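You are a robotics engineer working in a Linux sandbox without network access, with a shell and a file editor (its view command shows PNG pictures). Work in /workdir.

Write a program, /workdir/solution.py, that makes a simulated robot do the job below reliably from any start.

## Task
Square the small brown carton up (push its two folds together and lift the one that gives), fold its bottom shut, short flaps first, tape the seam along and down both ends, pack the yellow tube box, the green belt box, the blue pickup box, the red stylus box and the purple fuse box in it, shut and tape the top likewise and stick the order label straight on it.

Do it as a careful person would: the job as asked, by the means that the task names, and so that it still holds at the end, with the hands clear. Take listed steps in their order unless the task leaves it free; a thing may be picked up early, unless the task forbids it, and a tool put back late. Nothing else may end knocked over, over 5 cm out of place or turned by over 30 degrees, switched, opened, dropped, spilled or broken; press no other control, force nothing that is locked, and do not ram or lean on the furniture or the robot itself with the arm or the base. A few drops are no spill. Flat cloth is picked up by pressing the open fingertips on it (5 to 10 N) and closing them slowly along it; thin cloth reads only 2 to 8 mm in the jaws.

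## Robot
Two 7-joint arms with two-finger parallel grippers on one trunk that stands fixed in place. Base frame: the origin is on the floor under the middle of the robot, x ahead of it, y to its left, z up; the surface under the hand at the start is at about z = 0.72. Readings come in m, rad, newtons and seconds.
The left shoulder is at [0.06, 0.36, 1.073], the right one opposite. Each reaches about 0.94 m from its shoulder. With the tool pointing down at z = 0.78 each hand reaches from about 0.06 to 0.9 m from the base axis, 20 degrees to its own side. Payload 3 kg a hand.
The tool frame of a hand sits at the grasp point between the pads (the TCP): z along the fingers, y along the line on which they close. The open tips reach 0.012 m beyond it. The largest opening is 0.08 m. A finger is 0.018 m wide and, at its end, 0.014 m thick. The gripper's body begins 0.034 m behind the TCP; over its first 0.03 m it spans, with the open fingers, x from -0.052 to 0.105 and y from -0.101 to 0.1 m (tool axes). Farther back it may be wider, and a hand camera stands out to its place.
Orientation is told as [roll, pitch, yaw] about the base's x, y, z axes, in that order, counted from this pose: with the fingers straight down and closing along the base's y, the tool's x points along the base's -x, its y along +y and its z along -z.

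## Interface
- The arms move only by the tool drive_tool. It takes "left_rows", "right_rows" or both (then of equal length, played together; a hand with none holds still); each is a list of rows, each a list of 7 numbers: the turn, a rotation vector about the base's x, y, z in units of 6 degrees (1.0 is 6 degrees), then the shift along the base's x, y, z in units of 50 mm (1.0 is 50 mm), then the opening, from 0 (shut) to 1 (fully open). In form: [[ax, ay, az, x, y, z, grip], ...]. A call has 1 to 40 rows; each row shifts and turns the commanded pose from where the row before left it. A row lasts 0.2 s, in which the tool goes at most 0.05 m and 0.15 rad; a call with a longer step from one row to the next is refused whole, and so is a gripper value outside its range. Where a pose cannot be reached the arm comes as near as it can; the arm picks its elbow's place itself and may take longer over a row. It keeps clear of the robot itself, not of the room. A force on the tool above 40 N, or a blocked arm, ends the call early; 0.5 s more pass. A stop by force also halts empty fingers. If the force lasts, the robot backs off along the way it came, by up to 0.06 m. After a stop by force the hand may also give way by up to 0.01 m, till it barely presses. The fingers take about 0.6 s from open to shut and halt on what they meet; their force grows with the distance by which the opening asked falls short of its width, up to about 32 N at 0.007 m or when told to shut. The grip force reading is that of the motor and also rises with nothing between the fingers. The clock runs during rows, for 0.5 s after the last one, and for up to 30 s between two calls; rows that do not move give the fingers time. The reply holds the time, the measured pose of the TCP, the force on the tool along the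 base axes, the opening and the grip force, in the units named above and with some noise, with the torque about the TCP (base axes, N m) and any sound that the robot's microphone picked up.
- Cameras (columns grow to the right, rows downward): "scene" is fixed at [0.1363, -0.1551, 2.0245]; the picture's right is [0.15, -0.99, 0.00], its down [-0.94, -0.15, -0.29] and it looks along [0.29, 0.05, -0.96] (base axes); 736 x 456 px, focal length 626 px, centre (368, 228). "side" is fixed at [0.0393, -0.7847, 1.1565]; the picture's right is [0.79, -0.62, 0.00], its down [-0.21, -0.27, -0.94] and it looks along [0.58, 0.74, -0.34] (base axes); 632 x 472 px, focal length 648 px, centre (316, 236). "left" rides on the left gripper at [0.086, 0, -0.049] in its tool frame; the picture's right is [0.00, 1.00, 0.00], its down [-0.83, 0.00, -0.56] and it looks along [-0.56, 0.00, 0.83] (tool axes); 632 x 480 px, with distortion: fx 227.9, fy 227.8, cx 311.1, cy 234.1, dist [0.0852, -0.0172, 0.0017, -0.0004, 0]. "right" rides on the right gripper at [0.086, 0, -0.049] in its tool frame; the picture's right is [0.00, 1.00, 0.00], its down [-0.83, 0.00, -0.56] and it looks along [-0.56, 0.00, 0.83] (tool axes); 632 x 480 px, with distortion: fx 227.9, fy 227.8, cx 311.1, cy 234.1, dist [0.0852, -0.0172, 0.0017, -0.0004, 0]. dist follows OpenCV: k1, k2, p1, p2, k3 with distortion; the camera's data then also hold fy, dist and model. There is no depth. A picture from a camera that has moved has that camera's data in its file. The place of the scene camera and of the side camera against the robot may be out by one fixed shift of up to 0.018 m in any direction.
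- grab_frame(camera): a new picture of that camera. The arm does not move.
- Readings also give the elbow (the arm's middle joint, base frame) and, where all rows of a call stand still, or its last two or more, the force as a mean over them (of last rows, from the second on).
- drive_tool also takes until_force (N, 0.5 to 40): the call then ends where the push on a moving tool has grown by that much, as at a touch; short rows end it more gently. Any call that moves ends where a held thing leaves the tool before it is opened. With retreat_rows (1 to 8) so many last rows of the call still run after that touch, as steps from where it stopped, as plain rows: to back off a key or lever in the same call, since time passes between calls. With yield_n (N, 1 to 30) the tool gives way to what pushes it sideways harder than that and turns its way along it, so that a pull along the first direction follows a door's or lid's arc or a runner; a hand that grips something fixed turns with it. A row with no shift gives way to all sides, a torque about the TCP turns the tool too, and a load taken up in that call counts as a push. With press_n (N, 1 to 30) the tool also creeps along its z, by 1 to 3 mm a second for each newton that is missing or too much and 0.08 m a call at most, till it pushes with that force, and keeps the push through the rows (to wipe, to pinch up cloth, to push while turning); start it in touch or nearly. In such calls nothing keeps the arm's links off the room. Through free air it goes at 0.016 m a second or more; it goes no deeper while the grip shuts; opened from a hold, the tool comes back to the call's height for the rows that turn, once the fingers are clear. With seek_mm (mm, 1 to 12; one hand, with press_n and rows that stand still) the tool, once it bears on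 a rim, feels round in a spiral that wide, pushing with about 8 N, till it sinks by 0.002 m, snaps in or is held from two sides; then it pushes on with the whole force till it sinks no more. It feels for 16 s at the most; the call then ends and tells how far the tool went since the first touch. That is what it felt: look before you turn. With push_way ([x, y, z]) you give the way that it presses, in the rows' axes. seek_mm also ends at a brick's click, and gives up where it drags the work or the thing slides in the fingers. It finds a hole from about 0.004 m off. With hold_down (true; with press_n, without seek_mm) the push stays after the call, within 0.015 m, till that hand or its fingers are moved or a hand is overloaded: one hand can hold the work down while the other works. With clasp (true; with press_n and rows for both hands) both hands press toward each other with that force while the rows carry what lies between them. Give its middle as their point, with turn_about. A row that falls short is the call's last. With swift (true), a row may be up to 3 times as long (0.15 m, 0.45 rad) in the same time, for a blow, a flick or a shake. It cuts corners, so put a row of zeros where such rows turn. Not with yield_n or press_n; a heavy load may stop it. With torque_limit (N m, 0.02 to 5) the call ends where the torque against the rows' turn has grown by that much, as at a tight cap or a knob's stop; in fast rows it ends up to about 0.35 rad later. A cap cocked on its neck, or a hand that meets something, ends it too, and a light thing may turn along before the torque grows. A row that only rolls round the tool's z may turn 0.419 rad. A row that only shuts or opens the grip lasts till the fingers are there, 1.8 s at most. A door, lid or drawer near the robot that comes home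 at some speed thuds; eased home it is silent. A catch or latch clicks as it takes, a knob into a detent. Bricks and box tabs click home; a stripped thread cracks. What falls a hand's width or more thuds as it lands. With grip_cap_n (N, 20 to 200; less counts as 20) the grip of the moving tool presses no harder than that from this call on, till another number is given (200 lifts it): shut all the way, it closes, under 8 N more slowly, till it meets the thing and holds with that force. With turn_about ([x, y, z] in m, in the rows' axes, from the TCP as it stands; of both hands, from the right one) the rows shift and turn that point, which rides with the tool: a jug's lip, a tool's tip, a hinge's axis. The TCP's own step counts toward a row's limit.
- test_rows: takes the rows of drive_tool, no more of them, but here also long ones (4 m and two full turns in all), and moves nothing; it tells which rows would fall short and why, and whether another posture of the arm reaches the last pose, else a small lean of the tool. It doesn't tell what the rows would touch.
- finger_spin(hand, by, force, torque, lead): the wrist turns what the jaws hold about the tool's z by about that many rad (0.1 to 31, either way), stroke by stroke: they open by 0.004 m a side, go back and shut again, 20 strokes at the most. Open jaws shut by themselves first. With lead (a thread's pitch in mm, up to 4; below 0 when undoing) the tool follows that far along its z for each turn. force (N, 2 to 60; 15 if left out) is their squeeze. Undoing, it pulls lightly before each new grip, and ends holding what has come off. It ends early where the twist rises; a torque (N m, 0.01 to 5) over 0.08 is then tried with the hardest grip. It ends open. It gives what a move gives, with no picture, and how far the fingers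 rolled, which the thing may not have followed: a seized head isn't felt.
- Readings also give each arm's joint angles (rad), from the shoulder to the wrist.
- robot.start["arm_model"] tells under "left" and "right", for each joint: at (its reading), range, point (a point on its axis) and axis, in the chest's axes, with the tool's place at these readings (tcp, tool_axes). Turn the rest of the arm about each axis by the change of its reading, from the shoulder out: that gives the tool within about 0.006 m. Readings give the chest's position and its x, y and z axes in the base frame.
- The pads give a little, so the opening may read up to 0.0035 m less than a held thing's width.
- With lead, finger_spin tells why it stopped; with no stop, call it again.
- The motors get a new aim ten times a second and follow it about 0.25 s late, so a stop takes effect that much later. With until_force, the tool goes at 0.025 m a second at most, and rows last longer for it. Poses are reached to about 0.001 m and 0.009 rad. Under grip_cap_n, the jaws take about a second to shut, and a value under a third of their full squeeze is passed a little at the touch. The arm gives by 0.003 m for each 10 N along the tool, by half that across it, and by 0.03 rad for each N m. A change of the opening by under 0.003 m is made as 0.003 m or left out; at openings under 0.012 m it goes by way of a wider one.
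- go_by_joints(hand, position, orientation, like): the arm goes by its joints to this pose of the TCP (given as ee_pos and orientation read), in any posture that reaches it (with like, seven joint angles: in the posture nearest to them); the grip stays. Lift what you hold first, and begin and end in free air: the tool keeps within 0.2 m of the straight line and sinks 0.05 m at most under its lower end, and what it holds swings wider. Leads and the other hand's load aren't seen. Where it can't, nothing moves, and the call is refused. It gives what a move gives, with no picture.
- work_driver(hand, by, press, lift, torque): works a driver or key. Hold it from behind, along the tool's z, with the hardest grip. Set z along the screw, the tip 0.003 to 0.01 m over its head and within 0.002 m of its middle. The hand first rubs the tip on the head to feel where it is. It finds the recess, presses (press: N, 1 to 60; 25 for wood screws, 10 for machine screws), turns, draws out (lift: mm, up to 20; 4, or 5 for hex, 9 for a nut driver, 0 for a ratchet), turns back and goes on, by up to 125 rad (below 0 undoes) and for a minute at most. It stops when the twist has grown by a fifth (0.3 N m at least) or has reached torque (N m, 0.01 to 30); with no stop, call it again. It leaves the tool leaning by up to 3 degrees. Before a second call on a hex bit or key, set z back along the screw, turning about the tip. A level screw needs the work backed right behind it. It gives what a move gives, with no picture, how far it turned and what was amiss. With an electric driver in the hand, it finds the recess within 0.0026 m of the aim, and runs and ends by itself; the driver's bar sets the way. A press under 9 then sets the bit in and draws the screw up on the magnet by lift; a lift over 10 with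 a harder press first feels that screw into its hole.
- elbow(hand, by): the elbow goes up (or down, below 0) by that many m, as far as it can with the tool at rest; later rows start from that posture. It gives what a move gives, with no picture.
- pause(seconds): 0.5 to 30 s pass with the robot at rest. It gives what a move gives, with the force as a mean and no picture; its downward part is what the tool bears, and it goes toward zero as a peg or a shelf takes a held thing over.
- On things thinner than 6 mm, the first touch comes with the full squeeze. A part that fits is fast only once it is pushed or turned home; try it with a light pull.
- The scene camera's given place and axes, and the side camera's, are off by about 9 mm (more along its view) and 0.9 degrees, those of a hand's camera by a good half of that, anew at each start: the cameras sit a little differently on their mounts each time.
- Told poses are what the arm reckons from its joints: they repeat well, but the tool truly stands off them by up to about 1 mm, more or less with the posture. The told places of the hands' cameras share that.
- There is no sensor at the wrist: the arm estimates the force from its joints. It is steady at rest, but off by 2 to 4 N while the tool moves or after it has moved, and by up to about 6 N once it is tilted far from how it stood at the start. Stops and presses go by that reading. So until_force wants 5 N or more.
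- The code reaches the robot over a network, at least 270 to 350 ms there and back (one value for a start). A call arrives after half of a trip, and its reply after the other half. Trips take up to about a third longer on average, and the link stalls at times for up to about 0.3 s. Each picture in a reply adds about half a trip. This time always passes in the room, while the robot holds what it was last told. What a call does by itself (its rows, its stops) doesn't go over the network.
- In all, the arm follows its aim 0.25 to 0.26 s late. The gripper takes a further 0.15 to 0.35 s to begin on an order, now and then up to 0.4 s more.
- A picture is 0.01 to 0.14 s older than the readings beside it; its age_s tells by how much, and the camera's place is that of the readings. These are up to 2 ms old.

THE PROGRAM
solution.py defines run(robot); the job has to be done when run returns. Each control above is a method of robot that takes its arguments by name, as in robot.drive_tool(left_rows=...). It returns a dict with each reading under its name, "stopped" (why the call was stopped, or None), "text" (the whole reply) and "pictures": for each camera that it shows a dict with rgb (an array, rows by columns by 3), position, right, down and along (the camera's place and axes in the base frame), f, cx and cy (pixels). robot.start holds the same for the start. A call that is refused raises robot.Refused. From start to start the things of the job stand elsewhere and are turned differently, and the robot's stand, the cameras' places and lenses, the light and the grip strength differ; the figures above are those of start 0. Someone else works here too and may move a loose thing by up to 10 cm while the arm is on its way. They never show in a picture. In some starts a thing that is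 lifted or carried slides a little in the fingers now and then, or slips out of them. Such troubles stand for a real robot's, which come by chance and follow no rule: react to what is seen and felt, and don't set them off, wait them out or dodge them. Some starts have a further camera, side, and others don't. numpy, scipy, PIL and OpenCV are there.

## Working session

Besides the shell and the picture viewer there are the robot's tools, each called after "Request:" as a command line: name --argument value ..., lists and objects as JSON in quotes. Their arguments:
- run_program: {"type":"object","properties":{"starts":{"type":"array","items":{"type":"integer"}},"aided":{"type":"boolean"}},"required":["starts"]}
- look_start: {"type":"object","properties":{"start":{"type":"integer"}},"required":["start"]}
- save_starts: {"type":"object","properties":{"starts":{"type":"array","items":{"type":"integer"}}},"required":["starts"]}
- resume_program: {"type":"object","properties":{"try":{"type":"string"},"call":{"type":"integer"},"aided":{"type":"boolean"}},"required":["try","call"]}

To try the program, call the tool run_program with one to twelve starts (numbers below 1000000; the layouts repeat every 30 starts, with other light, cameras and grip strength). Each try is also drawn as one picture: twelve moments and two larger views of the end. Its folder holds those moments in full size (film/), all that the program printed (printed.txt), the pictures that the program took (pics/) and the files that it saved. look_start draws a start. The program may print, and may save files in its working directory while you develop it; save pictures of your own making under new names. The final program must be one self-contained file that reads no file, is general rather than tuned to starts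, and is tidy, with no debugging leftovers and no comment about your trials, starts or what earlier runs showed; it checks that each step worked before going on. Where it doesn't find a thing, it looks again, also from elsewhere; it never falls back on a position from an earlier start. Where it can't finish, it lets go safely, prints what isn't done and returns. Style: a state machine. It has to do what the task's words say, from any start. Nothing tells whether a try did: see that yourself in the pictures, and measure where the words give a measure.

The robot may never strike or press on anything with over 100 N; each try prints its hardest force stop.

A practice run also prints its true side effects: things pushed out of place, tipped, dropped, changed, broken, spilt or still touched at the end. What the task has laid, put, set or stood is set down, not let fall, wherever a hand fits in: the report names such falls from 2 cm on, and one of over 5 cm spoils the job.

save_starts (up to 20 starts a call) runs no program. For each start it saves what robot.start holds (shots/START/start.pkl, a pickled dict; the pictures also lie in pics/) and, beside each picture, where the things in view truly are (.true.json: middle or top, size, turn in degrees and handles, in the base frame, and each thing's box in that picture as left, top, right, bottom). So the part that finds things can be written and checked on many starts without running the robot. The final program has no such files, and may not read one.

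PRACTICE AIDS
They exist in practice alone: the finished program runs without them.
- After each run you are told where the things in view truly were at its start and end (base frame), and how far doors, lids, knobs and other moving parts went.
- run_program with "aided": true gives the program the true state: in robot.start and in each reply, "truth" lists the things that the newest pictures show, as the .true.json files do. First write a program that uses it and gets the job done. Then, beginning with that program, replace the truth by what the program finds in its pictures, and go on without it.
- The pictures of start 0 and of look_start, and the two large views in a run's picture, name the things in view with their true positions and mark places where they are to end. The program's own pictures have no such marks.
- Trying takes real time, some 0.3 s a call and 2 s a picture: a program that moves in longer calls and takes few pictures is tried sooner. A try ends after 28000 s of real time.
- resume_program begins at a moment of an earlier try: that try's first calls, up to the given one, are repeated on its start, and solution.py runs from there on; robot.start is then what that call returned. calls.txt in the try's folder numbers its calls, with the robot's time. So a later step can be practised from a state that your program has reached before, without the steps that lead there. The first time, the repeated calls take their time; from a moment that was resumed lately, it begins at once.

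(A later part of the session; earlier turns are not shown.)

```bash
cd /workdir && cat src/20_things.py src/30_eyes.py src/40_grasps.py src/50_paths.py
```

```text
# -------------------------------------------------------------------------------------- things

LENGTH, WIDTH, HEIGHT = 0.2, 0.135, 0.086   # of the carton, between its creases
CARD, FLAP = 0.0035, 0.068
LONG_HINGE, SHORT_HINGE = 0.069, 0.102      # the flaps' hinges, from the carton's middle
SHORT_DROP = 0.004                          # the short flaps hinge lower than the long ones

# How the carton's own axes (across the seam, along it, toward the end in work) lie at yaw 0.
POSTURES = {"lying": rot(Y, -90), "inverted": np.eye(3), "on end": rot(X, -90),
            "upright": np.eye(3)}


@dataclass
class Carton:
    """The carton as last seen. Flat, it is a lying carton with a skew of nearly 90 degrees.

    The flaps are those of the end in work, in the order near, far, left, right: 0 is straight
    up, 90 shut and -90 spread outward.
    """
    posture: str
    x: float
    y: float
    yaw: float
    skew: float = 0.0
    flaps: tuple = (0.0, 0.0, 0.0, 0.0)

    @property
    def R(self):
        return rot(Z, self.yaw) @ POSTURES[self.posture]

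    @property
    def middle(self):
        above_board = {"lying": CARD + WIDTH / 2 * sincos(self.skew)[1],
                       "inverted": FLAP + HEIGHT / 2 + 0.0005,
                       "on end": LENGTH / 2 + CARD + 0.0005,
                       "upright": HEIGHT / 2 + 0.002}[self.posture]
        return vec(self.x, self.y, BOARD_TOP + above_board)

    @property
    def left(self):
        return azimuth(self.yaw + (90 if self.posture == "lying" else 0))

    @property
    def near(self):
        return np.cross(Z, self.left)

    @property
    def rim(self):
        """Height of the long flaps' hinges while the carton stands."""
        return self.middle[2] + HEIGHT / 2

    def point(self, left=0.0, near=0.0, up=0.0):
        """A point counted from the middle of the rim."""
        return vec(self.x, self.y, self.rim + up) + self.left * left + self.near * near

    def panels(self):
        """Walls and flaps, as blocks."""
        s, c = sincos(self.skew)
        slant, middle, R = vec(c, -s, 0), self.middle, self.R
        below = 0.0 if self.posture in ("lying", "inverted") else 90.0
        blocks = []
        for k, angle in enumerate(self.flaps):
            side = 1 - 2 * (k % 2)
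            if k < 2:
                crease, outward = Y * LENGTH / 2, np.cross(Z, slant)
                span, half_height = WIDTH, HEIGHT / 2 - SHORT_DROP
            else:
                crease, outward, span, half_height = slant * WIDTH / 2, X, LENGTH, HEIGHT / 2
            outward = outward * side
            wall, along = crease * side + outward * CARD / 2, np.cross(Z, outward)
            blocks.append(Block(middle + R @ wall, R @ frame(Z, along),
                                vec(span + CARD, CARD, 2 * half_height)))
            for end, bend in ((1, angle), (-1, below)):
                s, c = sincos(bend)
                way = Z * end * c - outward * s
                centre = wall + Z * end * half_height + way * FLAP / 2
                blocks.append(Block(middle + R @ centre, R @ frame(way, along),
                                    vec(span - CARD, CARD, FLAP)))
        return blocks


@dataclass
class Item:
    """A box to pack and its place in the carton."""
    size: tuple         # along the seam, across it and upward when packed
    near: float         # its middle, along the seam
    left: float         # and across it
    base: float = 0.0   # height of the box that it lies on


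ITEMS = {
    "yellow tube box": Item((0.085, 0.034, 0.034), -0.050, 0.008),
    "green belt box": Item((0.075, 0.045, 0.022), -0.050, 0.008, base=0.034),
    "blue pickup box": Item((0.048, 0.048, 0.034), 0.057, 0.004),
    "red stylus box": Item((0.030, 0.036, 0.026), 0.012, -0.012),
    "purple fuse box": Item((0.055, 0.030, 0.022), 0.057, 0.004, base=0.034),
}
BOARD_SIZE = vec(0.33, 0.78, BOARD_TOP - TABLE_TOP)


def furniture(board):
    """The fixed things that a hand has to keep off, given the frame of the board's top."""
    return [Block(board.point(0, 0, -0.005), board.R, BOARD_SIZE),
            Block(board.point(0.2, 0, -0.03), board.R, vec(0.84, 1.3, 0.04)),            # table
            Block(board.point(0.101, -0.208, 0.0375), board.R, vec(0.118, 0.12, 0.075)),  # feeder
            Block(board.point(0.275, 0, 0.121), board.R @ rot(Y, 35), vec(0.012, 0.42, 0.32))]


class Eyes:
    def __init__(self, robot):
        self.robot = robot


# -------------------------------------------------------------------------------------- grasps

LEFT_SHOULDER = vec(0.06, 0.36, 1.073)
SPARE_OPENING = 0.018


def surface_points(middle, size, spacing=0.012):
    """Points all over a block that lies along the axes."""
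    grids = [np.linspace(-s / 2, s / 2, max(2, int(s / spacing) + 1)) for s in size]
    points = np.array(list(itertools.product(*grids)))
    return points[np.isclose(np.abs(points), np.divide(size, 2)).any(axis=1)] + middle


HAND_POINTS = np.vstack([
    surface_points((0, 0, -0.05), (0.042, 0.204, 0.032)),
    surface_points((0, 0, -0.1), (0.06, 0.204, 0.068), 0.02),
    surface_points((-0.041, 0, -0.062), (0.022, 0.04, 0.048)),
    surface_points((0.093, 0, -0.06), (0.036, 0.036, 0.036)),
    surface_points((0, 0, -0.2), (0.1, 0.1, 0.14), 0.03)])
FINGER_POINTS = np.vstack([surface_points((0, 0.007, 0), (0.018, 0.014, 0.024), 0.007),
                           surface_points((0, 0.0135, -0.023), (0.018, 0.027, 0.022), 0.009)])


def clearance(pose, obstacles):
    """How far the hand stays from the obstacles, at a pose and on its way there and away."""
    finger = FINGER_POINTS + Y * pose.opening / 2
    points = np.vstack([HAND_POINTS, finger, finger * vec(1, -1, 1)]) @ pose.R.T
    places = (pose, pose.back(0.025), pose.back(0.06), pose + Z * 0.03)
    points = np.vstack([points + place.p for place in places])
    return min(block.distance(points).min() for block in obstacles)


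def stretch(pose):
    """How far from the shoulder the left wrist has to be for a pose."""
    wrist = pose.back(0.207).p - LEFT_SHOULDER
    along = wrist @ pose.R[:, 2]
    return math.hypot(along, np.linalg.norm(wrist - along * pose.R[:, 2]) - 0.088)


def effort(pose, obstacles):
    """How awkward a pose is for the left hand, or None if it cannot be taken."""
    if max(stretch(pose), stretch(pose + Z * 0.1)) > 0.705:
        return None
    twist = abs(heading("left", pose.R) + 60 - bearing(pose.p - LEFT_SHOULDER))
    room = clearance(pose, obstacles)
    if twist > 150 or room < 0.002:
        return None
    return twist / 180 + max(0, stretch(pose) - 0.66) * 20 + max(0, 0.008 - room) * 200


def topside(box):
    """The same box with its axes renamed so that z points upward."""
    up = int(np.argmax(np.abs(box.R[2])))
    order = [(up + 1) % 3, (up + 2) % 3, up]
    flip = np.sign(box.R[2, up])
    return Block(box.p, box.R[:, order] * vec(flip, 1, flip), box.size[order])


@dataclass
class Grip:
    """A way to hold a box, told in the box's own axes so that it holds wherever the box is."""
    quarter_turns: int
    depth: float
    offset: float = 0.0     # of the fingers from the box's middle, toward the camera
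    pitch: float = 0.0
    roll: float = 0.0

    def width(self, box):
        return box.size[1 - self.quarter_turns % 2]

    def pose(self, box):
        R = box.R @ downward(azimuth(90 * self.quarter_turns))
        point = box.point(0, 0, box.size[2] / 2 - self.depth) + R[:, 0] * self.offset
        R = R @ rot(Y, self.pitch) @ rot(X, self.roll)
        return tip(point, R, self.width(box) + SPARE_OPENING)


def packing_reach(item):
    """Where along the seam the hand goes for an item, clear of both standing short flaps."""
    return math.copysign(np.clip(abs(item.near), 0.017, 0.043), item.near)


def packing_grips(box, item):
    """The grips with which a box can go straight into its place."""
    if abs(box.size[2] - item.size[2]) > 0.002:
        return []
    depth = 0.012 if item.base else 0.007 + (item.size[2] - 0.026) / 2
    offset = abs(item.near) - abs(packing_reach(item))
    grips = [Grip(k, depth, offset) for k in range(4)]
    return [grip for grip in grips if abs(grip.width(box) - item.size[1]) < 0.002]


def moving_grips(box):
    """All grips with which a box can be put somewhere else."""
    grips = []
    for k, pitch, roll in itertools.product(range(4), (0, -18, 18, -35, 35), (0, -10, 10, -20, 20)):
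        grip = Grip(k, 0.0, 0.0, pitch, roll)
        grip.depth = (0.008 if roll else 0.012) + grip.width(box) / 2 * abs(sincos(roll)[0])
        if grip.width(box) < OPEN - SPARE_OPENING:
            grips.append(grip)
    return grips


def ranked(grips, box, obstacles):
    """The grips that the left hand can take, the easiest first."""
    costs = [(effort(grip.pose(box), obstacles), grip) for grip in grips]
    costs = [(cost + abs(grip.pitch) / 40 + abs(grip.roll) / 12, grip)
             for cost, grip in costs if cost is not None]
    return [grip for _, grip in sorted(costs, key=lambda pair: pair[0])]


# --------------------------------------------------------------------------------------- paths

def lookout(carton, side, distance=0.15):
    """The pose from which the hand on one side (1 left, -1 right) sees the whole carton."""
    point = carton.point(side * distance)
    point[2] = max(0.98, 2 * carton.middle[2] - BOARD_TOP + (0.135 if carton.posture == "inverted"
                                                             else 0.2))
    return Pose(point, downward(carton.left * side, 20 + (distance - 0.15) * 60), OPEN)


def carried(pose, start, end, R=np.eye(3), **how):
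    """The pose of a hand that has taken a point of what it holds elsewhere and turned it by R."""
    return Pose(end + R @ (pose.p - start), R @ pose.R, **how)


def squaring_paths(carton):
    """Both hands push the folds together, the right one lifts its fold and bends it past square.

    Card springs back, so the fold is held well beyond the square for a while.
    """
    Q, begin = rot(Z, carton.yaw), max(2.0, 90 - carton.skew)
    fold = vec(carton.x, carton.y, BOARD_TOP) - Q @ Y * (LENGTH + WIDTH * sincos(begin)[1]) / 2

    def squeeze(angle):
        return np.interp(angle, [2, 5, 10, 20, 40], [0.0105, 0.0105, 0.007, 0.004, 0.002])

    def pusher(angle, push):
        lean = np.interp(angle, [18, 70], [0, 38])
        s, c = sincos(lean)
        y = LENGTH + WIDTH * sincos(angle)[1] + min(0.018 * c, 0.004 * c / max(s, 1e-6)) - push
        return tip(fold + Q @ vec(0, y, 0.002), Q @ downward(-Y, -lean), SHUT, x=-FINGER_EDGE)

    def pad(y, z, roll):
        R = Q @ rot(X, roll) @ downward(-X)
        return tip(fold + Q @ vec(-0.015, y, CARD + z), R, OPEN, y=-OPEN / 2)

    def lifter(angle, push):
        y = push - np.interp(angle, [2, 70], [0, 0.002])
        return pad(y, WIDTH * sincos(angle)[0] - 0.0017, 12)

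    def bender(angle, up):
        s, c = sincos(angle)
        return pad(WIDTH * (sincos(max(73, begin + 3))[1] - c), WIDTH * s + up, 3)

    left, right = ([pose + Z * 0.1, pose + Z * 0.012, pose.but(speed=0.02)]
                   for pose in (pusher(begin, -0.005), lifter(begin, -0.005)))
    for angle in [begin] + [a for a in (5, 8, 12, 16, 20, 30, 40, 50, 60, 70) if a > begin]:
        speed = GENTLE if angle <= max(20, begin) else 0.06
        left.append(pusher(angle, squeeze(angle)).but(speed=speed, wait=0.4 * (angle == begin)))
        right.append(lifter(angle, squeeze(angle)).but(speed=speed))
    last, first = left[-1].but(wait=0), max(76, begin + 6)
    left += [None, last + Q @ vec(0, 0.012, 0.01), last + Q @ vec(0, 0.03, 0.04),
             last + Q @ vec(0, 0.06, 0.09), last + Q @ vec(0, 0.08, 0.16)]
    right += [bender(first, -0.006).but(speed=0.02, wait=0.2),
              bender(first + 4, -0.006).but(speed=0.08), bender(92, -0.006).but(speed=0.08)]
    right += [bender(angle, up).but(speed=SLOW, wait=4.0 * (angle == 135)) for angle, up in (
        (102, -0.005), (112, -0.004), (124, -0.003), (135, -0.002), (125, 0.002), (110, 0.004),
        (100, 0.008), (90, 0.02), (85, 0.05))]
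    return left, right


def short_flap_path(carton, side, end, peak, hold):
    """Fingertips drag a short flap (end 1 near, -1 far) inward by its edge and on past level."""
    along = azimuth(carton.yaw - carton.skew) * side
    inward = -end * side * np.cross(Z, along)
    hinge = carton.point(0, end * SHORT_HINGE, -SHORT_DROP) + along * 0.03
    begin = carton.flaps[(1 - end) // 2]

    def at(reach, up, **how):
        return tip(hinge + inward * reach + Z * up, downward(along, -12), SHUT, **how)

    def arc(angle, **how):
        s, c = sincos(angle)
        if angle > 90:
            return at(0.048 * s + 0.014, 0.048 * c + 0.002, **how)
        press = np.interp(angle, [40, 70], [0.003, 0])
        return at(FLAP * s - 0.006, FLAP * c + 0.002 - press, **how)

    path = [arc(begin) + Z * 0.04, arc(begin) + Z * 0.011, arc(begin, speed=GENTLE)]
    path += [arc(angle, speed=0.09) for angle in range(-15, 106, 15) if begin + 5 < angle < peak]
    return path + [arc(peak, speed=0.09, wait=hold), arc(100, speed=SLOW), arc(90, speed=SLOW),
                   at(0.058, 0.03, speed=0.15), at(0.058, 0.105)]


def long_flap_push(carton, side, angle, near, radius=0.056, gap=0.0, speed=SLOW, lean=None):
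    """The pose in which a hand leans on the outside of a long flap that stands at this angle."""
    outward, (s, c) = carton.left * side, sincos(angle)
    lean = lean or np.interp(angle, [0, 45], [35, 42])
    way, normal, R = Z * c - outward * s, outward * c + Z * s, downward(outward, lean)
    hinge = carton.point(side * LONG_HINGE, near)
    if angle < -lean:       # the flap's edge rests on the side of the fingers
        point = hinge + way * FLAP + normal * 0.002 + outward * gap + R[:, 2] * (FLAP - radius)
        return tip(point, R, 0.028, x=-FINGER_EDGE, speed=speed)
    edge = -FINGER_EDGE if angle < 90 - lean else FINGER_EDGE
    return tip(hinge + way * radius + normal * (0.002 + gap), R, 0.028, x=edge, speed=speed)


def long_flap_path(carton, side, end, near):
    """A hand comes in behind a long flap and sweeps it up to an angle; near(angle) tells where."""
    begin = max(-100, carton.flaps[2 + (1 - side) // 2] - 22)
    start = long_flap_push(carton, side, begin, near(begin), gap=0.012 if begin < -50 else 0.004)
    angles = [a for a in (-100, -85, -70, -55, -36, -20, 0, 20, 40) if begin <= a < end] + [end]
    return ([(start + carton.left * side * 0.03 + Z * 0.1).but(speed=FAST),
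             (start + carton.left * side * 0.015 + Z * 0.04).but(speed=0.15), start.but(speed=0.08)]
            + [long_flap_push(carton, side, angle, near(angle)) for angle in angles])


def seam_pin(carton, angle, up=0.0, **how):
    """The left hand with one finger on the left long flap; at 90 degrees it pins both flaps."""
    s, c = sincos(angle)
    opening = np.interp(angle, [0, 60], [OPEN, 0.048])
    point = carton.point(LONG_HINGE - 0.045 * s + 0.002 * c - opening / 2, 0.078,
                         0.045 * c + 0.002 * s + up)
    return tip(point, downward(carton.near, 10), opening, x=FINGER_EDGE, **how)


def spreading_path(carton, side):
    """A hand reaches into the carton and bends a long flap far outward, so that it stays level."""
    outward = carton.left * side

    def at(angle, gap=0.0, up=0.0, **how):
        s, c = sincos(angle)
        lean = np.interp(angle, [10, 70], [25, 10])
        radius = np.interp(angle, [0, 45], [0.053, 0.045])
        point = (carton.point(side * LONG_HINGE, 0.02, up) + radius * (outward * s + Z * c)
                 + (0.002 + gap) * (Z * s - outward * c))
        edge = FINGER_EDGE if angle < 90 + lean else -FINGER_EDGE
        return tip(point, downward(outward, lean), SHUT, x=edge, **how)

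    begin = min(0, -carton.flaps[2 + (1 - side) // 2])
    return ([at(0, -0.06, 0.1), at(begin, 0.016, 0.05), at(begin, 0.016, speed=SLOW)]
            + [at(angle, speed=0.09) for angle in (begin, 15, 30, 45, 60, 80, 99, 101, 120, 135)]
            + [at(147, speed=0.09, wait=4.0), at(120, speed=0.15), at(101, speed=0.15),
               at(99, 0.01, speed=0.15), at(99, 0.04, speed=0.15), at(99, 0.04, 0.1)])


ROLLER = vec(0.179, 0.0345, 0.015)      # the axle of the gun's roller, in the tool's axes


def gun_pose(carton, near, up, slope, speed=0.05, wait=0.0):
    """The right hand with the gun's roller at a place over the seam and its handle at a slope."""
    s, c = sincos(slope)
    R = frame(carton.left, -(carton.near * c + Z * s))
    return Pose(carton.point(0, near, up + 0.002) - R @ ROLLER, R, None, speed, wait)
```

```bash
cd /workdir && cat src/60_job.py
```

```text
# ----------------------------------------------------------------------------------------- job

STEPS = ("square the carton up", "fold its bottom shut", "tape its bottom", "pack the boxes",
         "fold its top shut", "tape its top", "stick the label on")
TRIES = {"assess": 60, "pack": 12, "clear": 10, "fold_short": 7, "fold_long": 6, "tape": 5}
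OTHER_TRIES = 4


class Job:
    """The state machine: each state is a method that returns the name of the next one."""

    def __init__(self, robot):
        self.arms, self.eyes = Arms(robot), Eyes(robot)
        self.board = self.carton = None
        self.boxes = {}         # where the boxes outside the carton were last seen
        self.packed = []
        self.done = set()
        self.gun_home = None    # set while the right hand holds the gun

    def run(self):
        state, visits = "survey", Counter()
        while state != "finished":
            visits[state] += 1
            if visits[state] > TRIES.get(state, OTHER_TRIES):
                print(f"Giving up: '{state}' did not succeed.")
                break
            try:
                state = getattr(self, state)()
            except Trouble as trouble:
                print(f"In '{state}': {trouble}")
                self.withdraw()
                state = "assess" if self.carton else "survey"
        missing = [step for step in STEPS if step not in self.done]
        if missing:
            self.withdraw()
            print("Not done: " + "; ".join(missing) + ".")
        else:
            print("The carton is packed, taped and labelled.")

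    # Looking

    def survey(self):
        """Find the board, calibrate the hand cameras on it, and find the carton and the boxes."""
        arms, eyes = self.arms, self.eyes
        arms.move([Pose(vec(0.44, 0.14, 1.06), downward(-X), OPEN)],
                  [Pose(vec(0.44, -0.32, 1.06), downward(-X), OPEN)])
        views = eyes.look(*HANDS)
        board = eyes.find_board(views)
        if board is None:
            raise Trouble("the board is not in sight")
        middle = Carton("lying", *board.point(-0.02, 0.04, 0)[:2], 0, 88)
        arms.move([lookout(middle, 1)], [lookout(middle, -1)])
        views += eyes.look(*HANDS)
        arms.move([Pose(board.point(-0.06, 0.25, 0.24), downward(-X), OPEN)],
                  [Pose(board.point(-0.09, -0.19, 0.25), downward(-X), OPEN)])
        views += eyes.look(*HANDS)
        arms.settle(*HANDS)
        self.board, self.carton = eyes.calibrate(views, board)
        if self.carton is None:
            raise Trouble("the carton is not in sight")
        for name in ITEMS:
            self.boxes[name] = eyes.find_box(views, name, self.board)
        return self.next_step()

    def assess(self):
        """Look at the carton from both sides and choose what to do with it."""
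        self.arms.move([lookout(self.carton, 1)], [lookout(self.carton, -1)])
        self.arms.settle(*HANDS)
        self.see_carton(*HANDS)
        return self.next_step()

    def see_carton(self, *cameras):
        views = self.eyes.look(*cameras)
        carton = self.eyes.find_carton(views, self.carton, self.board)
        if carton is None:
            raise Trouble("the carton is not in sight")
        self.carton = carton
        return views

    def next_step(self):
        carton = self.carton
        short, long = carton.flaps[:2], carton.flaps[2:]
        if carton.posture == "lying":
            if any(box and self.in_the_way(box) for box in self.boxes.values()):
                return "clear"
            if abs(carton.skew) > 14:
                return "square"
            self.done.add(STEPS[0])
            return "stand"
        if carton.posture == "on end":
            return "set_upright"
        upright = carton.posture == "upright"
        if min(long) > 80:
            if STEPS[5 if upright else 2] not in self.done:
                return "inspect_tape"
            return "label" if upright else "tip_over"
        if upright and len(self.packed) < len(ITEMS):
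            return "spread" if max(long) > -60 else "pack"
        return "fold_short" if min(short) < 50 else "fold_long"

    def withdraw(self):
        """Let go safely and take both hands up."""
        arms = self.arms
        for attempt in (self.return_gun, lambda: self.raise_hand("left"),
                        lambda: self.raise_hand("right")):
            try:
                attempt()
            except Trouble as trouble:
                print(f"While withdrawing: {trouble}")
        arms.settle(*HANDS)

    def raise_hand(self, hand):
        pose = self.arms.aim[hand]
        free = pose.but(opening=min(OPEN, self.arms.width(hand) + 0.01), wait=0.2)
        clear = free.back(0.05).but(speed=SLOW, wait=0)
        above = clear.at_height(max(1.05, clear.p[2])).but(speed=FAST)
        self.arms.move(**{hand: [free, clear, above, above.but(R=downward(-X))]}, grip_cap_n=200)

    # Erecting

    def workplace(self, posture):
        """The carton at the place on the board where both arms get at it best."""
        x, y = self.board.p[:2]
        left = np.interp(x - y, [0.76, 0.86], [0.03, 0.06])
        ahead = np.interp(x, [0.51, 0.61], [-0.035, -0.055])
        yaw = np.interp(x, [0.46, 0.56, 0.66], [110, 100, 84])
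        return Carton(posture, *self.board.point(ahead, left, 0)[:2], yaw)

    def square(self):
        left, right = squaring_paths(self.carton)
        self.arms.move(left[:3], right[:3])
        self.arms.move(left[3:], right[3:])
        shift = self.carton.left * WIDTH * (0.245 - sincos(self.carton.skew)[0] / 2)
        self.carton = replace(self.carton, x=self.carton.x + shift[0], y=self.carton.y + shift[1],
                              skew=5.0)
        return "assess"

    def pinch(self, path, **right):
        """Follow a path with the left hand and shut it on a flap."""
        self.arms.move(path + [path[-1].but(opening=SHUT, wait=0.4)], **right)
        if not 0.0015 < self.arms.width("left") < 0.006:
            raise Trouble("the flap is not between the fingers")

    def stand(self):
        """Take the lying carton by its upper bottom flap and stand it on its head."""
        carton, goal = self.carton, self.workplace("inverted")
        start, R = carton.middle, carton.R
        s, c = sincos(carton.skew)
        grasp = Pose(start + R @ vec(WIDTH / 2 * c + CARD / 2, -WIDTH / 2 * s, HEIGHT / 2 + 0.048),
                     frame(-R[:, 2], R[:, 1]), 0.048)
        over = Pose(grasp.p + vec(-0.07, 0, 0.1), rot(R[:, 1], 45) @ grasp.R, 0.048)
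        self.pinch([over, grasp.back(0.05), grasp.but(speed=0.08)],
                   right=[lookout(goal, -1, 0.3)])

        def held(pitch, share, z, **how):
            Q = rot(Z, (goal.yaw - carton.yaw) * share) @ rot(R[:, 1], pitch)
            place = start + (goal.middle - start) * min(1, pitch / 90)
            return carried(grasp, start, vec(place[0], place[1], z), Q, **how)

        low = goal.middle[2]
        down = held(90, 1, low, speed=GENTLE)
        self.arms.move([held(0, 0, start[2] + 0.04, speed=SLOW), held(20, 0.05, 0.88),
                        held(45, 0.15, 0.89), held(70, 0.3, 0.88), held(90, 0.45, 0.868),
                        held(90, 1, 0.865), held(90, 1, low + 0.012, speed=SLOW), down,
                        down.but(opening=0.032, wait=0.2), (down + Z * 0.07).but(speed=0.15)])
        self.carton = replace(goal, skew=carton.skew)
        return "assess"

    def tip_over(self):
        """Tilt the taped carton away, pinch the flap that rises, and lay the carton on its end."""
        arms, carton, tilt = self.arms, self.carton, 27
        left, near = carton.left, carton.near
        foot = vec(carton.x, carton.y, BOARD_TOP)
        edge, Q = foot - near * 0.099, rot(left, tilt)

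        def pressing(angle, press, **how):
            point = edge + rot(left, angle) @ (near * 0.028 - left * 0.01 + Z * (0.157 - press))
            R = rot(left, max(0, angle - 13)) @ downward(near)
            return tip(point, R, 0.048, x=FINGER_EDGE, **how)

        grasp = Pose(edge + Q @ near * 0.196 + left * LONG_HINGE - near * 0.028 - Z * 0.011,
                     frame(-near, Z), 0.032)
        over = Pose(grasp.p + near * 0.06 + Z * 0.15, rot(left, 45) @ grasp.R, 0.032)
        arms.move([Pose(over.p + Z * 0.07 + left * 0.05, downward(azimuth(carton.yaw - 45))), over,
                   grasp.back(0.11) + Z * 0.02, grasp.back(0.11)],
                  [None, lookout(carton, -1).but(R=downward(near)), pressing(0, -0.06)])
        arms.move(right=[pressing(0, -0.012, speed=0.08), pressing(0, 0.003, speed=GENTLE, wait=0.2)]
                  + [pressing(angle, 0.003, speed=0.06) for angle in (3, 6, 10, 15, 20, 24, tilt)])
        self.pinch([grasp.back(0.04).but(speed=0.15), grasp.but(speed=0.06)])
        goal = self.workplace("on end")
        start = edge + Q @ (foot + Z * 0.0785 - edge)
        end = goal.middle

        def held(angle, place, **how):
            share = (angle - tilt) / (90 - tilt)
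            R = rot(Z, wrap(goal.yaw - carton.yaw) * share) @ rot(left, angle - tilt)
            return carried(grasp, start, place, R, **how)

        down = held(90, end, speed=GENTLE)
        arms.move([None, None, held(tilt, start + Z * 0.02), held(60, end + Z * 0.055),
                   held(90, end + Z * 0.03), held(90, end + Z * 0.012), down,
                   down.but(opening=0.032, wait=0.2), down.back(0.06).but(speed=0.15)],
                  [pressing(tilt, 0) + Z * 0.06, lookout(carton, -1, 0.3)])
        x, y, _ = end - goal.near * 0.0335
        self.carton = replace(goal, x=x, y=y, skew=-carton.skew)
        return "set_upright"

    def set_upright(self):
        """Pinch a top flap of the carton that lies on its end and stand it on its bottom."""
        carton, goal = self.carton, self.workplace("upright")
        left, near = carton.left, carton.near
        start, end = carton.middle + near * 0.0335, goal.middle + Z * 0.0335
        grasp = Pose(start + near * 0.063 + left * LONG_HINGE + Z * 0.019,
                     rot(left, 10) @ frame(-near, Z), 0.048)

        def held(angle, place, **how):
            R = rot(Z, wrap(goal.yaw - carton.yaw) * angle / 90) @ rot(left, angle)
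            return carried(grasp, start, place, R, **how)

        self.pinch([carried(grasp.back(0.065), start, start + Z * 0.06, rot(left, 20),
                            opening=0.048), grasp.back(0.055), grasp.but(speed=0.08)])
        down = held(90, end, speed=GENTLE)
        self.arms.move([held(0, start + Z * 0.04), held(45, (start + end) / 2 + Z * 0.063),
                        held(90, end + Z * 0.055), held(90, end + Z * 0.012), down,
                        down.but(opening=0.024, wait=0.2), down.back(0.1).but(speed=0.15)])
        self.carton = replace(goal, skew=carton.skew)
        return "assess"

    # Flaps

    def fold_short(self):
        carton = self.carton
        peak, hold = (106, 3.0) if carton.posture == "upright" else (120, 1.0)
        side = 1 if carton.y > -0.1 or carton.x < 0.54 else -1
        worker, other = HANDS[::side]
        self.arms.move(**{other: [lookout(carton, -side, 0.28)]})
        for end, angle in ((-1, carton.flaps[1]), (1, carton.flaps[0])):
            if angle < 50:
                self.arms.move(**{worker: short_flap_path(carton, side, end, peak, hold)})
        self.carton = replace(carton, flaps=(62, 62) + carton.flaps[2:])
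        return "assess"

    def fold_long(self):
        """Sweep the long flaps over the short ones, one hand always holding down what is shut."""
        arms, carton = self.arms, self.carton
        left, R = carton.left, downward(carton.left, 12)
        hold = tip(carton.point(0.03, 0, 0.001 - SHORT_DROP), R, OPEN, x=FINGER_EDGE, speed=0.08)
        arms.move([(hold + Z * 0.1).but(speed=FAST), (hold + Z * 0.04).but(speed=0.15), hold],
                  long_flap_path(carton, -1, 58,
                                 lambda angle: np.interp(angle, [-70, -20, 30], [0.05, 0, -0.048])))
        shut = [long_flap_push(carton, -1, angle, -0.048, 0.052) for angle in (72, 86)]
        shut.append(long_flap_push(carton, -1, 90, -0.048, 0.052, -0.004, GENTLE))
        arms.move([(hold + Z * 0.04 + left * 0.005).but(speed=FAST),
                   (hold + Z * 0.1 + left * 0.06).but(speed=FAST)], [None, None] + shut)
        path = []
        if carton.flaps[2] < -15:
            path = long_flap_path(carton, 1, 60, lambda angle: -0.03)
            path.append(long_flap_push(carton, 1, 30, -0.03, gap=0.02, speed=FAST))
        path += [Pose(carton.point(0.17, 0.05, 0.13), downward(azimuth(carton.yaw + 45), 5), OPEN),
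                 seam_pin(carton, -25, 0.06) + left * 0.02, seam_pin(carton, -25, 0.04),
                 seam_pin(carton, -25, 0.004, speed=SLOW)]
        path += [seam_pin(carton, angle, speed=SLOW) for angle in (0, 20, 40, 60, 75, 87)]
        arms.move(path + [seam_pin(carton, 90, -0.005, speed=GENTLE)])
        lifted = (shut[-1] + Z * 0.03 - left * 0.005).but(speed=SLOW)
        arms.move(right=[lifted, (lifted + Z * 0.09 - left * 0.12).but(speed=FAST),
                         lookout(carton, -1, 0.2)])
        arms.settle("right")
        self.carton = replace(carton, flaps=(90, 90, 90, 90))
        self.see_carton("right")
        if min(self.carton.flaps[2:]) < 80:
            raise Trouble("the long flaps are not shut")
        self.done.add(STEPS[4 if carton.posture == "upright" else 1])
        return "tape"

    def spread(self):
        carton = self.carton
        self.arms.move(spreading_path(carton, 1), spreading_path(carton, -1))
        self.carton = replace(carton, flaps=carton.flaps[:2] + (-85, -85))
        return "assess"

    # Tape

    def take_gun(self):
        arms = self.arms
        arms.move(right=[Pose(self.board.point(-0.03, -0.3, 0.22), downward(-X), OPEN)])
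        arms.settle("right")
        gun = self.eyes.find_gun(self.eyes.look("right"), self.board)
        if gun is None:
            raise Trouble("the tape gun is not in sight")
        grasp = Pose(gun.p, gun.R @ downward(-X), 0.044)
        arms.move(right=[grasp + Z * 0.1, grasp + Z * 0.02, grasp.but(speed=0.04),
                         grasp.but(opening=SHUT, wait=0.4)])
        if abs(arms.width("right") - 0.022) > 0.004:
            raise Trouble("the gun's handle is not between the fingers")
        self.gun_home = grasp.but(opening=None)

    def return_gun(self):
        if self.gun_home is None:
            return
        home, self.gun_home = self.gun_home, None
        down = (home + Z * 0.0015).but(speed=GENTLE, wait=0.2)
        self.arms.move(right=[home.at_height(1.0), home + Z * 0.016, down, down.but(opening=0.044),
                              home + Z * 0.2])
        self.arms.unwind("right", Pose(home.p + vec(-0.04, 0.04, 0.28), downward(-X)))

    def tape(self):
        """Run the gun up the far end, along the seam and down the near end, and cut the tape."""
        arms, carton = self.arms, self.carton
        self.take_gun()

        def at(*place, **how):
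            return gun_pose(carton, *place, **how)

        beside = at(0, 0.05, 90, speed=FAST) - carton.left * 0.22
        beside = beside.at_height(max(1.0, beside.p[2]))
        arms.move(right=[self.gun_home.at_height(1.0), beside, at(-0.135, 0.04, 100, speed=FAST)])
        arms.move(right=[at(-0.135, -0.02, 100, speed=0.12), at(-0.125, -0.066, 100, speed=0.12),
                         at(-0.1088, -0.066, 100, speed=GENTLE, wait=0.6), at(-0.1088, -0.045, 100),
                         at(-0.1092, -0.004, 100), at(-0.107, 0.005, 100), at(-0.1, 0.0095, 95),
                         at(-0.09, 0.009, 85), at(-0.05, 0.009, 85)])
        pin = arms.aim["left"]
        side = tip(carton.point(0.052, 0, 0.002), downward(carton.left, 45), OPEN, x=FINGER_EDGE)
        arms.move([(pin + Z * 0.05).but(opening=OPEN), pin + Z * 0.07 + carton.left * 0.14,
                   side + carton.left * 0.04 + Z * 0.05, None, (side + Z * 0.01).but(speed=SLOW),
                   (side - Z * 0.006).but(speed=GENTLE)],
                  [None, None, None, at(0.04, 0.009, 80, speed=SLOW)])
        arms.move(right=[at(0.095, 0.0098, 75, speed=SLOW), at(0.11, 0.0098, 70, speed=SLOW),
                         at(0.125, 0, 55, speed=SLOW), at(0.125, -0.02, 30, speed=SLOW),
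                         at(0.125, -0.03, 30, speed=SLOW, wait=0.2)])
        arms.move(right=[at(0.1105, -0.03, 30, speed=GENTLE),
                         at(0.1105, -0.066, 30, speed=GENTLE, wait=0.4), at(0.115, -0.068, 45),
                         at(0.118, -0.072, 53, wait=0.6), at(0.16, -0.05, 55, speed=0.15),
                         at(0.16, 0.1, 80, speed=0.15)])
        arms.move([side + Z * 0.05 + carton.left * 0.02, lookout(carton, 1, 0.2)], [None, beside])
        self.return_gun()
        return "inspect_tape"

    def inspect_tape(self):
        """Look at the seam and at both ends."""
        carton = self.carton
        poses = []
        for side in (1, -1):
            way = unit(carton.left * 0.6 - carton.near) * side
            poses.append(Pose(carton.point(0, 0, 0.14) + way * 0.15, downward(way), OPEN))
        self.arms.move(poses[:1], poses[1:])
        self.arms.settle(*HANDS)
        views = self.see_carton(*HANDS)
        if min(self.carton.flaps[2:]) < 80 or not self.eyes.taped(views, self.carton):
            raise Trouble("the tape does not hold")
        self.done.add(STEPS[5 if carton.posture == "upright" else 2])
        self.arms.move([lookout(carton, 1)], [lookout(carton, -1)])
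        return self.next_step()

    # Boxes

    def obstacles(self, but, carton=None):
        others = [box for name, box in self.boxes.items() if box and name != but]
        return furniture(self.board) + (carton or self.carton).panels() + others

    def in_the_way(self, box):
        """Whether a box lies where the carton or the hands around it have to go."""
        edge = max(0.235, self.workplace("upright").y - self.board.p[1] + 0.15)
        return ((box.corners() - self.board.p) @ self.board.R[:, 1]).min() < edge

    def search_box(self, name):
        """Look over the board, from one place after another, till a box is found."""
        for x, y in ((-0.06, 0.28), (0.05, 0.4), (-0.16, 0.4), (0.0, 0.1), (-0.12, -0.05)):
            self.arms.move([Pose(self.board.point(x, y, 0.3), downward(-X), OPEN)])
            self.arms.settle("left")
            box = self.eyes.find_box(self.eyes.look("left"), name, self.board)
            if box:
                self.boxes[name] = box
                return box
        raise Trouble(f"the {name} is not in sight")

    def hover(self, name, grips):
        """Go above a box with the best of some grips that the arm can take, and look at it again.

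        Returns that grip, or None if there is none.
        """
        for _ in range(3):
            box = self.boxes[name] or self.search_box(name)
            for grip in ranked(grips(box), box, self.obstacles(name))[:12]:
                pose = grip.pose(box)
                above = pose.back(0.09)
                path = [above.at_height(max(above.p[2], 0.95)), above]
                if self.arms.reaches("left", path + [pose]):
                    break
            else:
                return None
            self.arms.move(path)
            self.arms.settle("left")
            seen = self.eyes.find_box(self.eyes.look("left"), name, self.board, box)
            self.boxes[name] = seen
            if seen and np.abs(seen.corners() - box.corners()).max() < 0.012:
                return grip
            self.arms.move(path[:1])
        raise Trouble(f"the {name} is not where it was seen")

    def pick(self, name, grip):
        """Take the box under the left hand and lift it."""
        arms, box = self.arms, self.boxes[name]
        pose = grip.pose(box)
        arms.move([pose.back(grip.depth + 0.014)])
        self.boxes[name] = None
        if arms.move([pose.but(speed=GENTLE)], until_force=8):
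            raise Trouble(f"the fingers met something at the {name}")
        arms.move([pose.but(opening=SHUT, wait=0.4)], grip_cap_n=20)
        if abs(arms.width("left") - grip.width(box)) > 0.006:
            raise Trouble(f"the {name} is not between the fingers")
        arms.move([Pose(pose.p + Z * 0.03, pose.R, speed=SLOW), Pose(pose.p, pose.R).at_height(0.93)])

    def put(self, pose):
        """Set the box in the left hand down, and rise from it."""
        arms = self.arms
        arms.move([(pose + Z * 0.02).but(speed=0.15)])
        arms.move([pose.but(speed=GENTLE)], until_force=7)
        free = arms.aim["left"].but(opening=arms.width("left") + 0.01)
        arms.move([free.but(wait=0.2), free.back(0.03).but(speed=SLOW),
                   free.back(0.03).at_height(0.96)], grip_cap_n=200)

    def parking(self, name, box, grip):
        """Free places beside the work for a held box, as it would lie there, the best first."""
        later = replace(self.workplace("upright"), flaps=(0, 0, -80, -80))
        obstacles = self.obstacles(name) + later.panels()
        level = replace(grip, roll=0.0, depth=grip.depth - grip.width(box) / 2
                        * abs(sincos(grip.roll)[0]))
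        places = []
        for x, y, yaw in itertools.product((-0.1, -0.04, 0.02, 0.08), (0.31, 0.46), (0, -90, 180)):
            z = box.size[2] / 2 + (0 if y < BOARD_SIZE[1] / 2 else TABLE_TOP - BOARD_TOP)
            spot = Block(self.board.point(x, y, z), rot(Z, yaw - 90 * grip.quarter_turns + 180),
                         box.size)
            gap = min(block.distance(spot.p) for block in obstacles[2:]) - max(box.size) / 2
            if gap < 0.025 or self.in_the_way(spot):
                continue
            cost = effort(level.pose(spot), obstacles)
            if cost is not None and ranked(packing_grips(spot, ITEMS[name])
                                           or moving_grips(spot)[:1], spot, obstacles):
                places.append((cost + np.linalg.norm(spot.p - box.p), spot))
        return [(spot, level.pose(spot)) for _, spot in sorted(places, key=lambda pair: pair[0])]

    def shift_box(self, name):
        """Move a box to a place where it is out of the way and easy to take."""
        grip = self.hover(name, moving_grips)
        if grip is None:
            raise Trouble(f"there is no way to take the {name}")
        places = self.parking(name, self.boxes[name], grip)
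        if not places:
            raise Trouble(f"there is no free place for the {name}")
        self.pick(name, grip)
        spot, pose = places[0]
        pose = (pose + Z * 0.001).but(opening=None)
        self.arms.move([pose.at_height(0.93)])
        self.put(pose)
        self.boxes[name] = spot

    def clear(self):
        """Move the boxes out of the space that the work needs."""
        self.arms.move(right=[lookout(self.carton, -1, 0.3).but(R=downward(-X))])
        for name, box in self.boxes.items():
            if box and self.in_the_way(box):
                self.shift_box(name)
        return "assess"

    def pack(self):
        """Put the next box in its place in the carton."""
        arms = self.arms
        name = next(name for name in ITEMS if name not in self.packed)
        item = ITEMS[name]
        if np.linalg.norm(arms.aim["right"].p - lookout(self.carton, -1, 0.25).p) > 0.03:
            arms.move(right=[lookout(self.carton, -1, 0.25)])
        grip = self.hover(name, lambda box: packing_grips(box, item))
        if grip is None:
            self.shift_box(name)
            return "pack"

        def place(carton):
            reach = packing_reach(item)
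            z = BOARD_TOP + 2 * CARD + item.base + item.size[2] + 0.001 - grip.depth + FINGER_TIP
            pose = Pose(carton.point(item.left, reach), downward(carton.near * -np.sign(reach)))
            return pose.at_height(max(z, carton.rim - 0.031))

        self.pick(name, grip)
        arms.move([place(self.carton).at_height(0.94)])
        arms.settle("left")
        self.see_carton("right", "left")
        self.put(place(self.carton))
        arms.settle("left")
        if not self.eyes.shows_inside(self.eyes.look("left"), self.carton, name):
            raise Trouble(f"the {name} is not in the carton")
        self.packed.append(name)
        if len(self.packed) < len(ITEMS):
            return "pack"
        self.done.add(STEPS[3])
        return "assess"

    # Label

    def label(self):
        """Lay the label beside the seam with the right hand and press it on with the left."""
        arms, carton = self.arms, self.carton
        left, near = carton.left, carton.near
        arms.move(right=[Pose(self.board.point(-0.02, -0.208, 0.24), downward(-Y), OPEN)])
        arms.settle("right")
        label = self.eyes.find_label(self.eyes.look("right"), self.board)
        if label is None:
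            raise Trouble("the label is not in sight")
        R = label.R @ rot(Y, 35) @ frame(X, -Y)
        grasp = tip(label.point(-0.033, 0, 0.001), R, 0.032)
        shut = grasp.but(opening=SHUT, speed=0.02)
        arms.move(right=[grasp.back(0.06) + Z * 0.05, grasp.back(0.03).but(speed=SLOW),
                         grasp.but(speed=0.05, wait=0.2)])
        arms.move(right=[shut.but(wait=0.4), shut + Z * 0.004, (shut + Z * 0.008).but(wait=0.4)])
        middle, (s, c) = carton.point(0.036, 0, 0.002), sincos(50)
        R = frame(-near * c - Z * s, -left)

        def laying(angle, up=0.0, **how):
            sine, cosine = sincos(angle)
            return tip(middle - near * 0.045 + 0.06 * (near * cosine + Z * sine)
                       + 0.019 * (near * c + Z * s) + Z * up, R, **how)

        way = unit(left - near)
        pin = tip(middle - near * 0.028, downward(way, 35), SHUT, x=FINGER_EDGE)
        arms.move([None, None, pin + way * 0.12 + Z * 0.12, pin + way * 0.07 + Z * 0.07],
                  [(shut + vec(-0.01, 0, 0.03)).but(speed=0.06),
                   (shut + vec(-0.05, 0, 0.12)).but(speed=0.15), laying(55, 0.05), laying(55, 0.008)])
        laid = laying(2, speed=0.06, wait=0.2)
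        arms.move([None] * 5 + [(pin + way * 0.005 + Z * 0.012).but(speed=SLOW),
                                (pin - Z * 0.004).but(speed=GENTLE, wait=0.2)],
                  [laying(angle, speed=0.06) for angle in (55, 40, 25, 12)] + [laid])
        free = laid.but(opening=0.01, speed=0.02, wait=0.4)
        arms.move(right=[free] + [free + near * d + Z * 0.002 for d in (0.006, 0.012, 0.025)]
                  + [(free + near * 0.04 + Z * 0.02).but(speed=0.06, wait=0),
                     (free + near * 0.04 + Z * 0.15 - left * 0.2).but(speed=FAST, wait=0)])
        path = [pin + Z * 0.025]
        for along in (0.0, 0.03):
            press = tip(middle + near * along, downward(left), SHUT)
            path += [press + Z * 0.02, (press + Z * 0.008).but(speed=SLOW),
                     (press - Z * 0.004).but(speed=GENTLE, wait=0.4),
                     (press + Z * 0.02).but(speed=SLOW)]
        arms.move(path + [path[-1] + Z * 0.08])
        return "inspect_label"

    def inspect_label(self):
        self.arms.move([lookout(self.carton, 1)], [lookout(self.carton, -1)])
        self.arms.settle(*HANDS)
        views = self.see_carton(*HANDS)
        if not self.eyes.labelled(views, self.carton):
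            raise Trouble("the label is not straight on the carton")
        self.done.add(STEPS[6])
        return "finished"


def run(robot):
    Job(robot).run()
```

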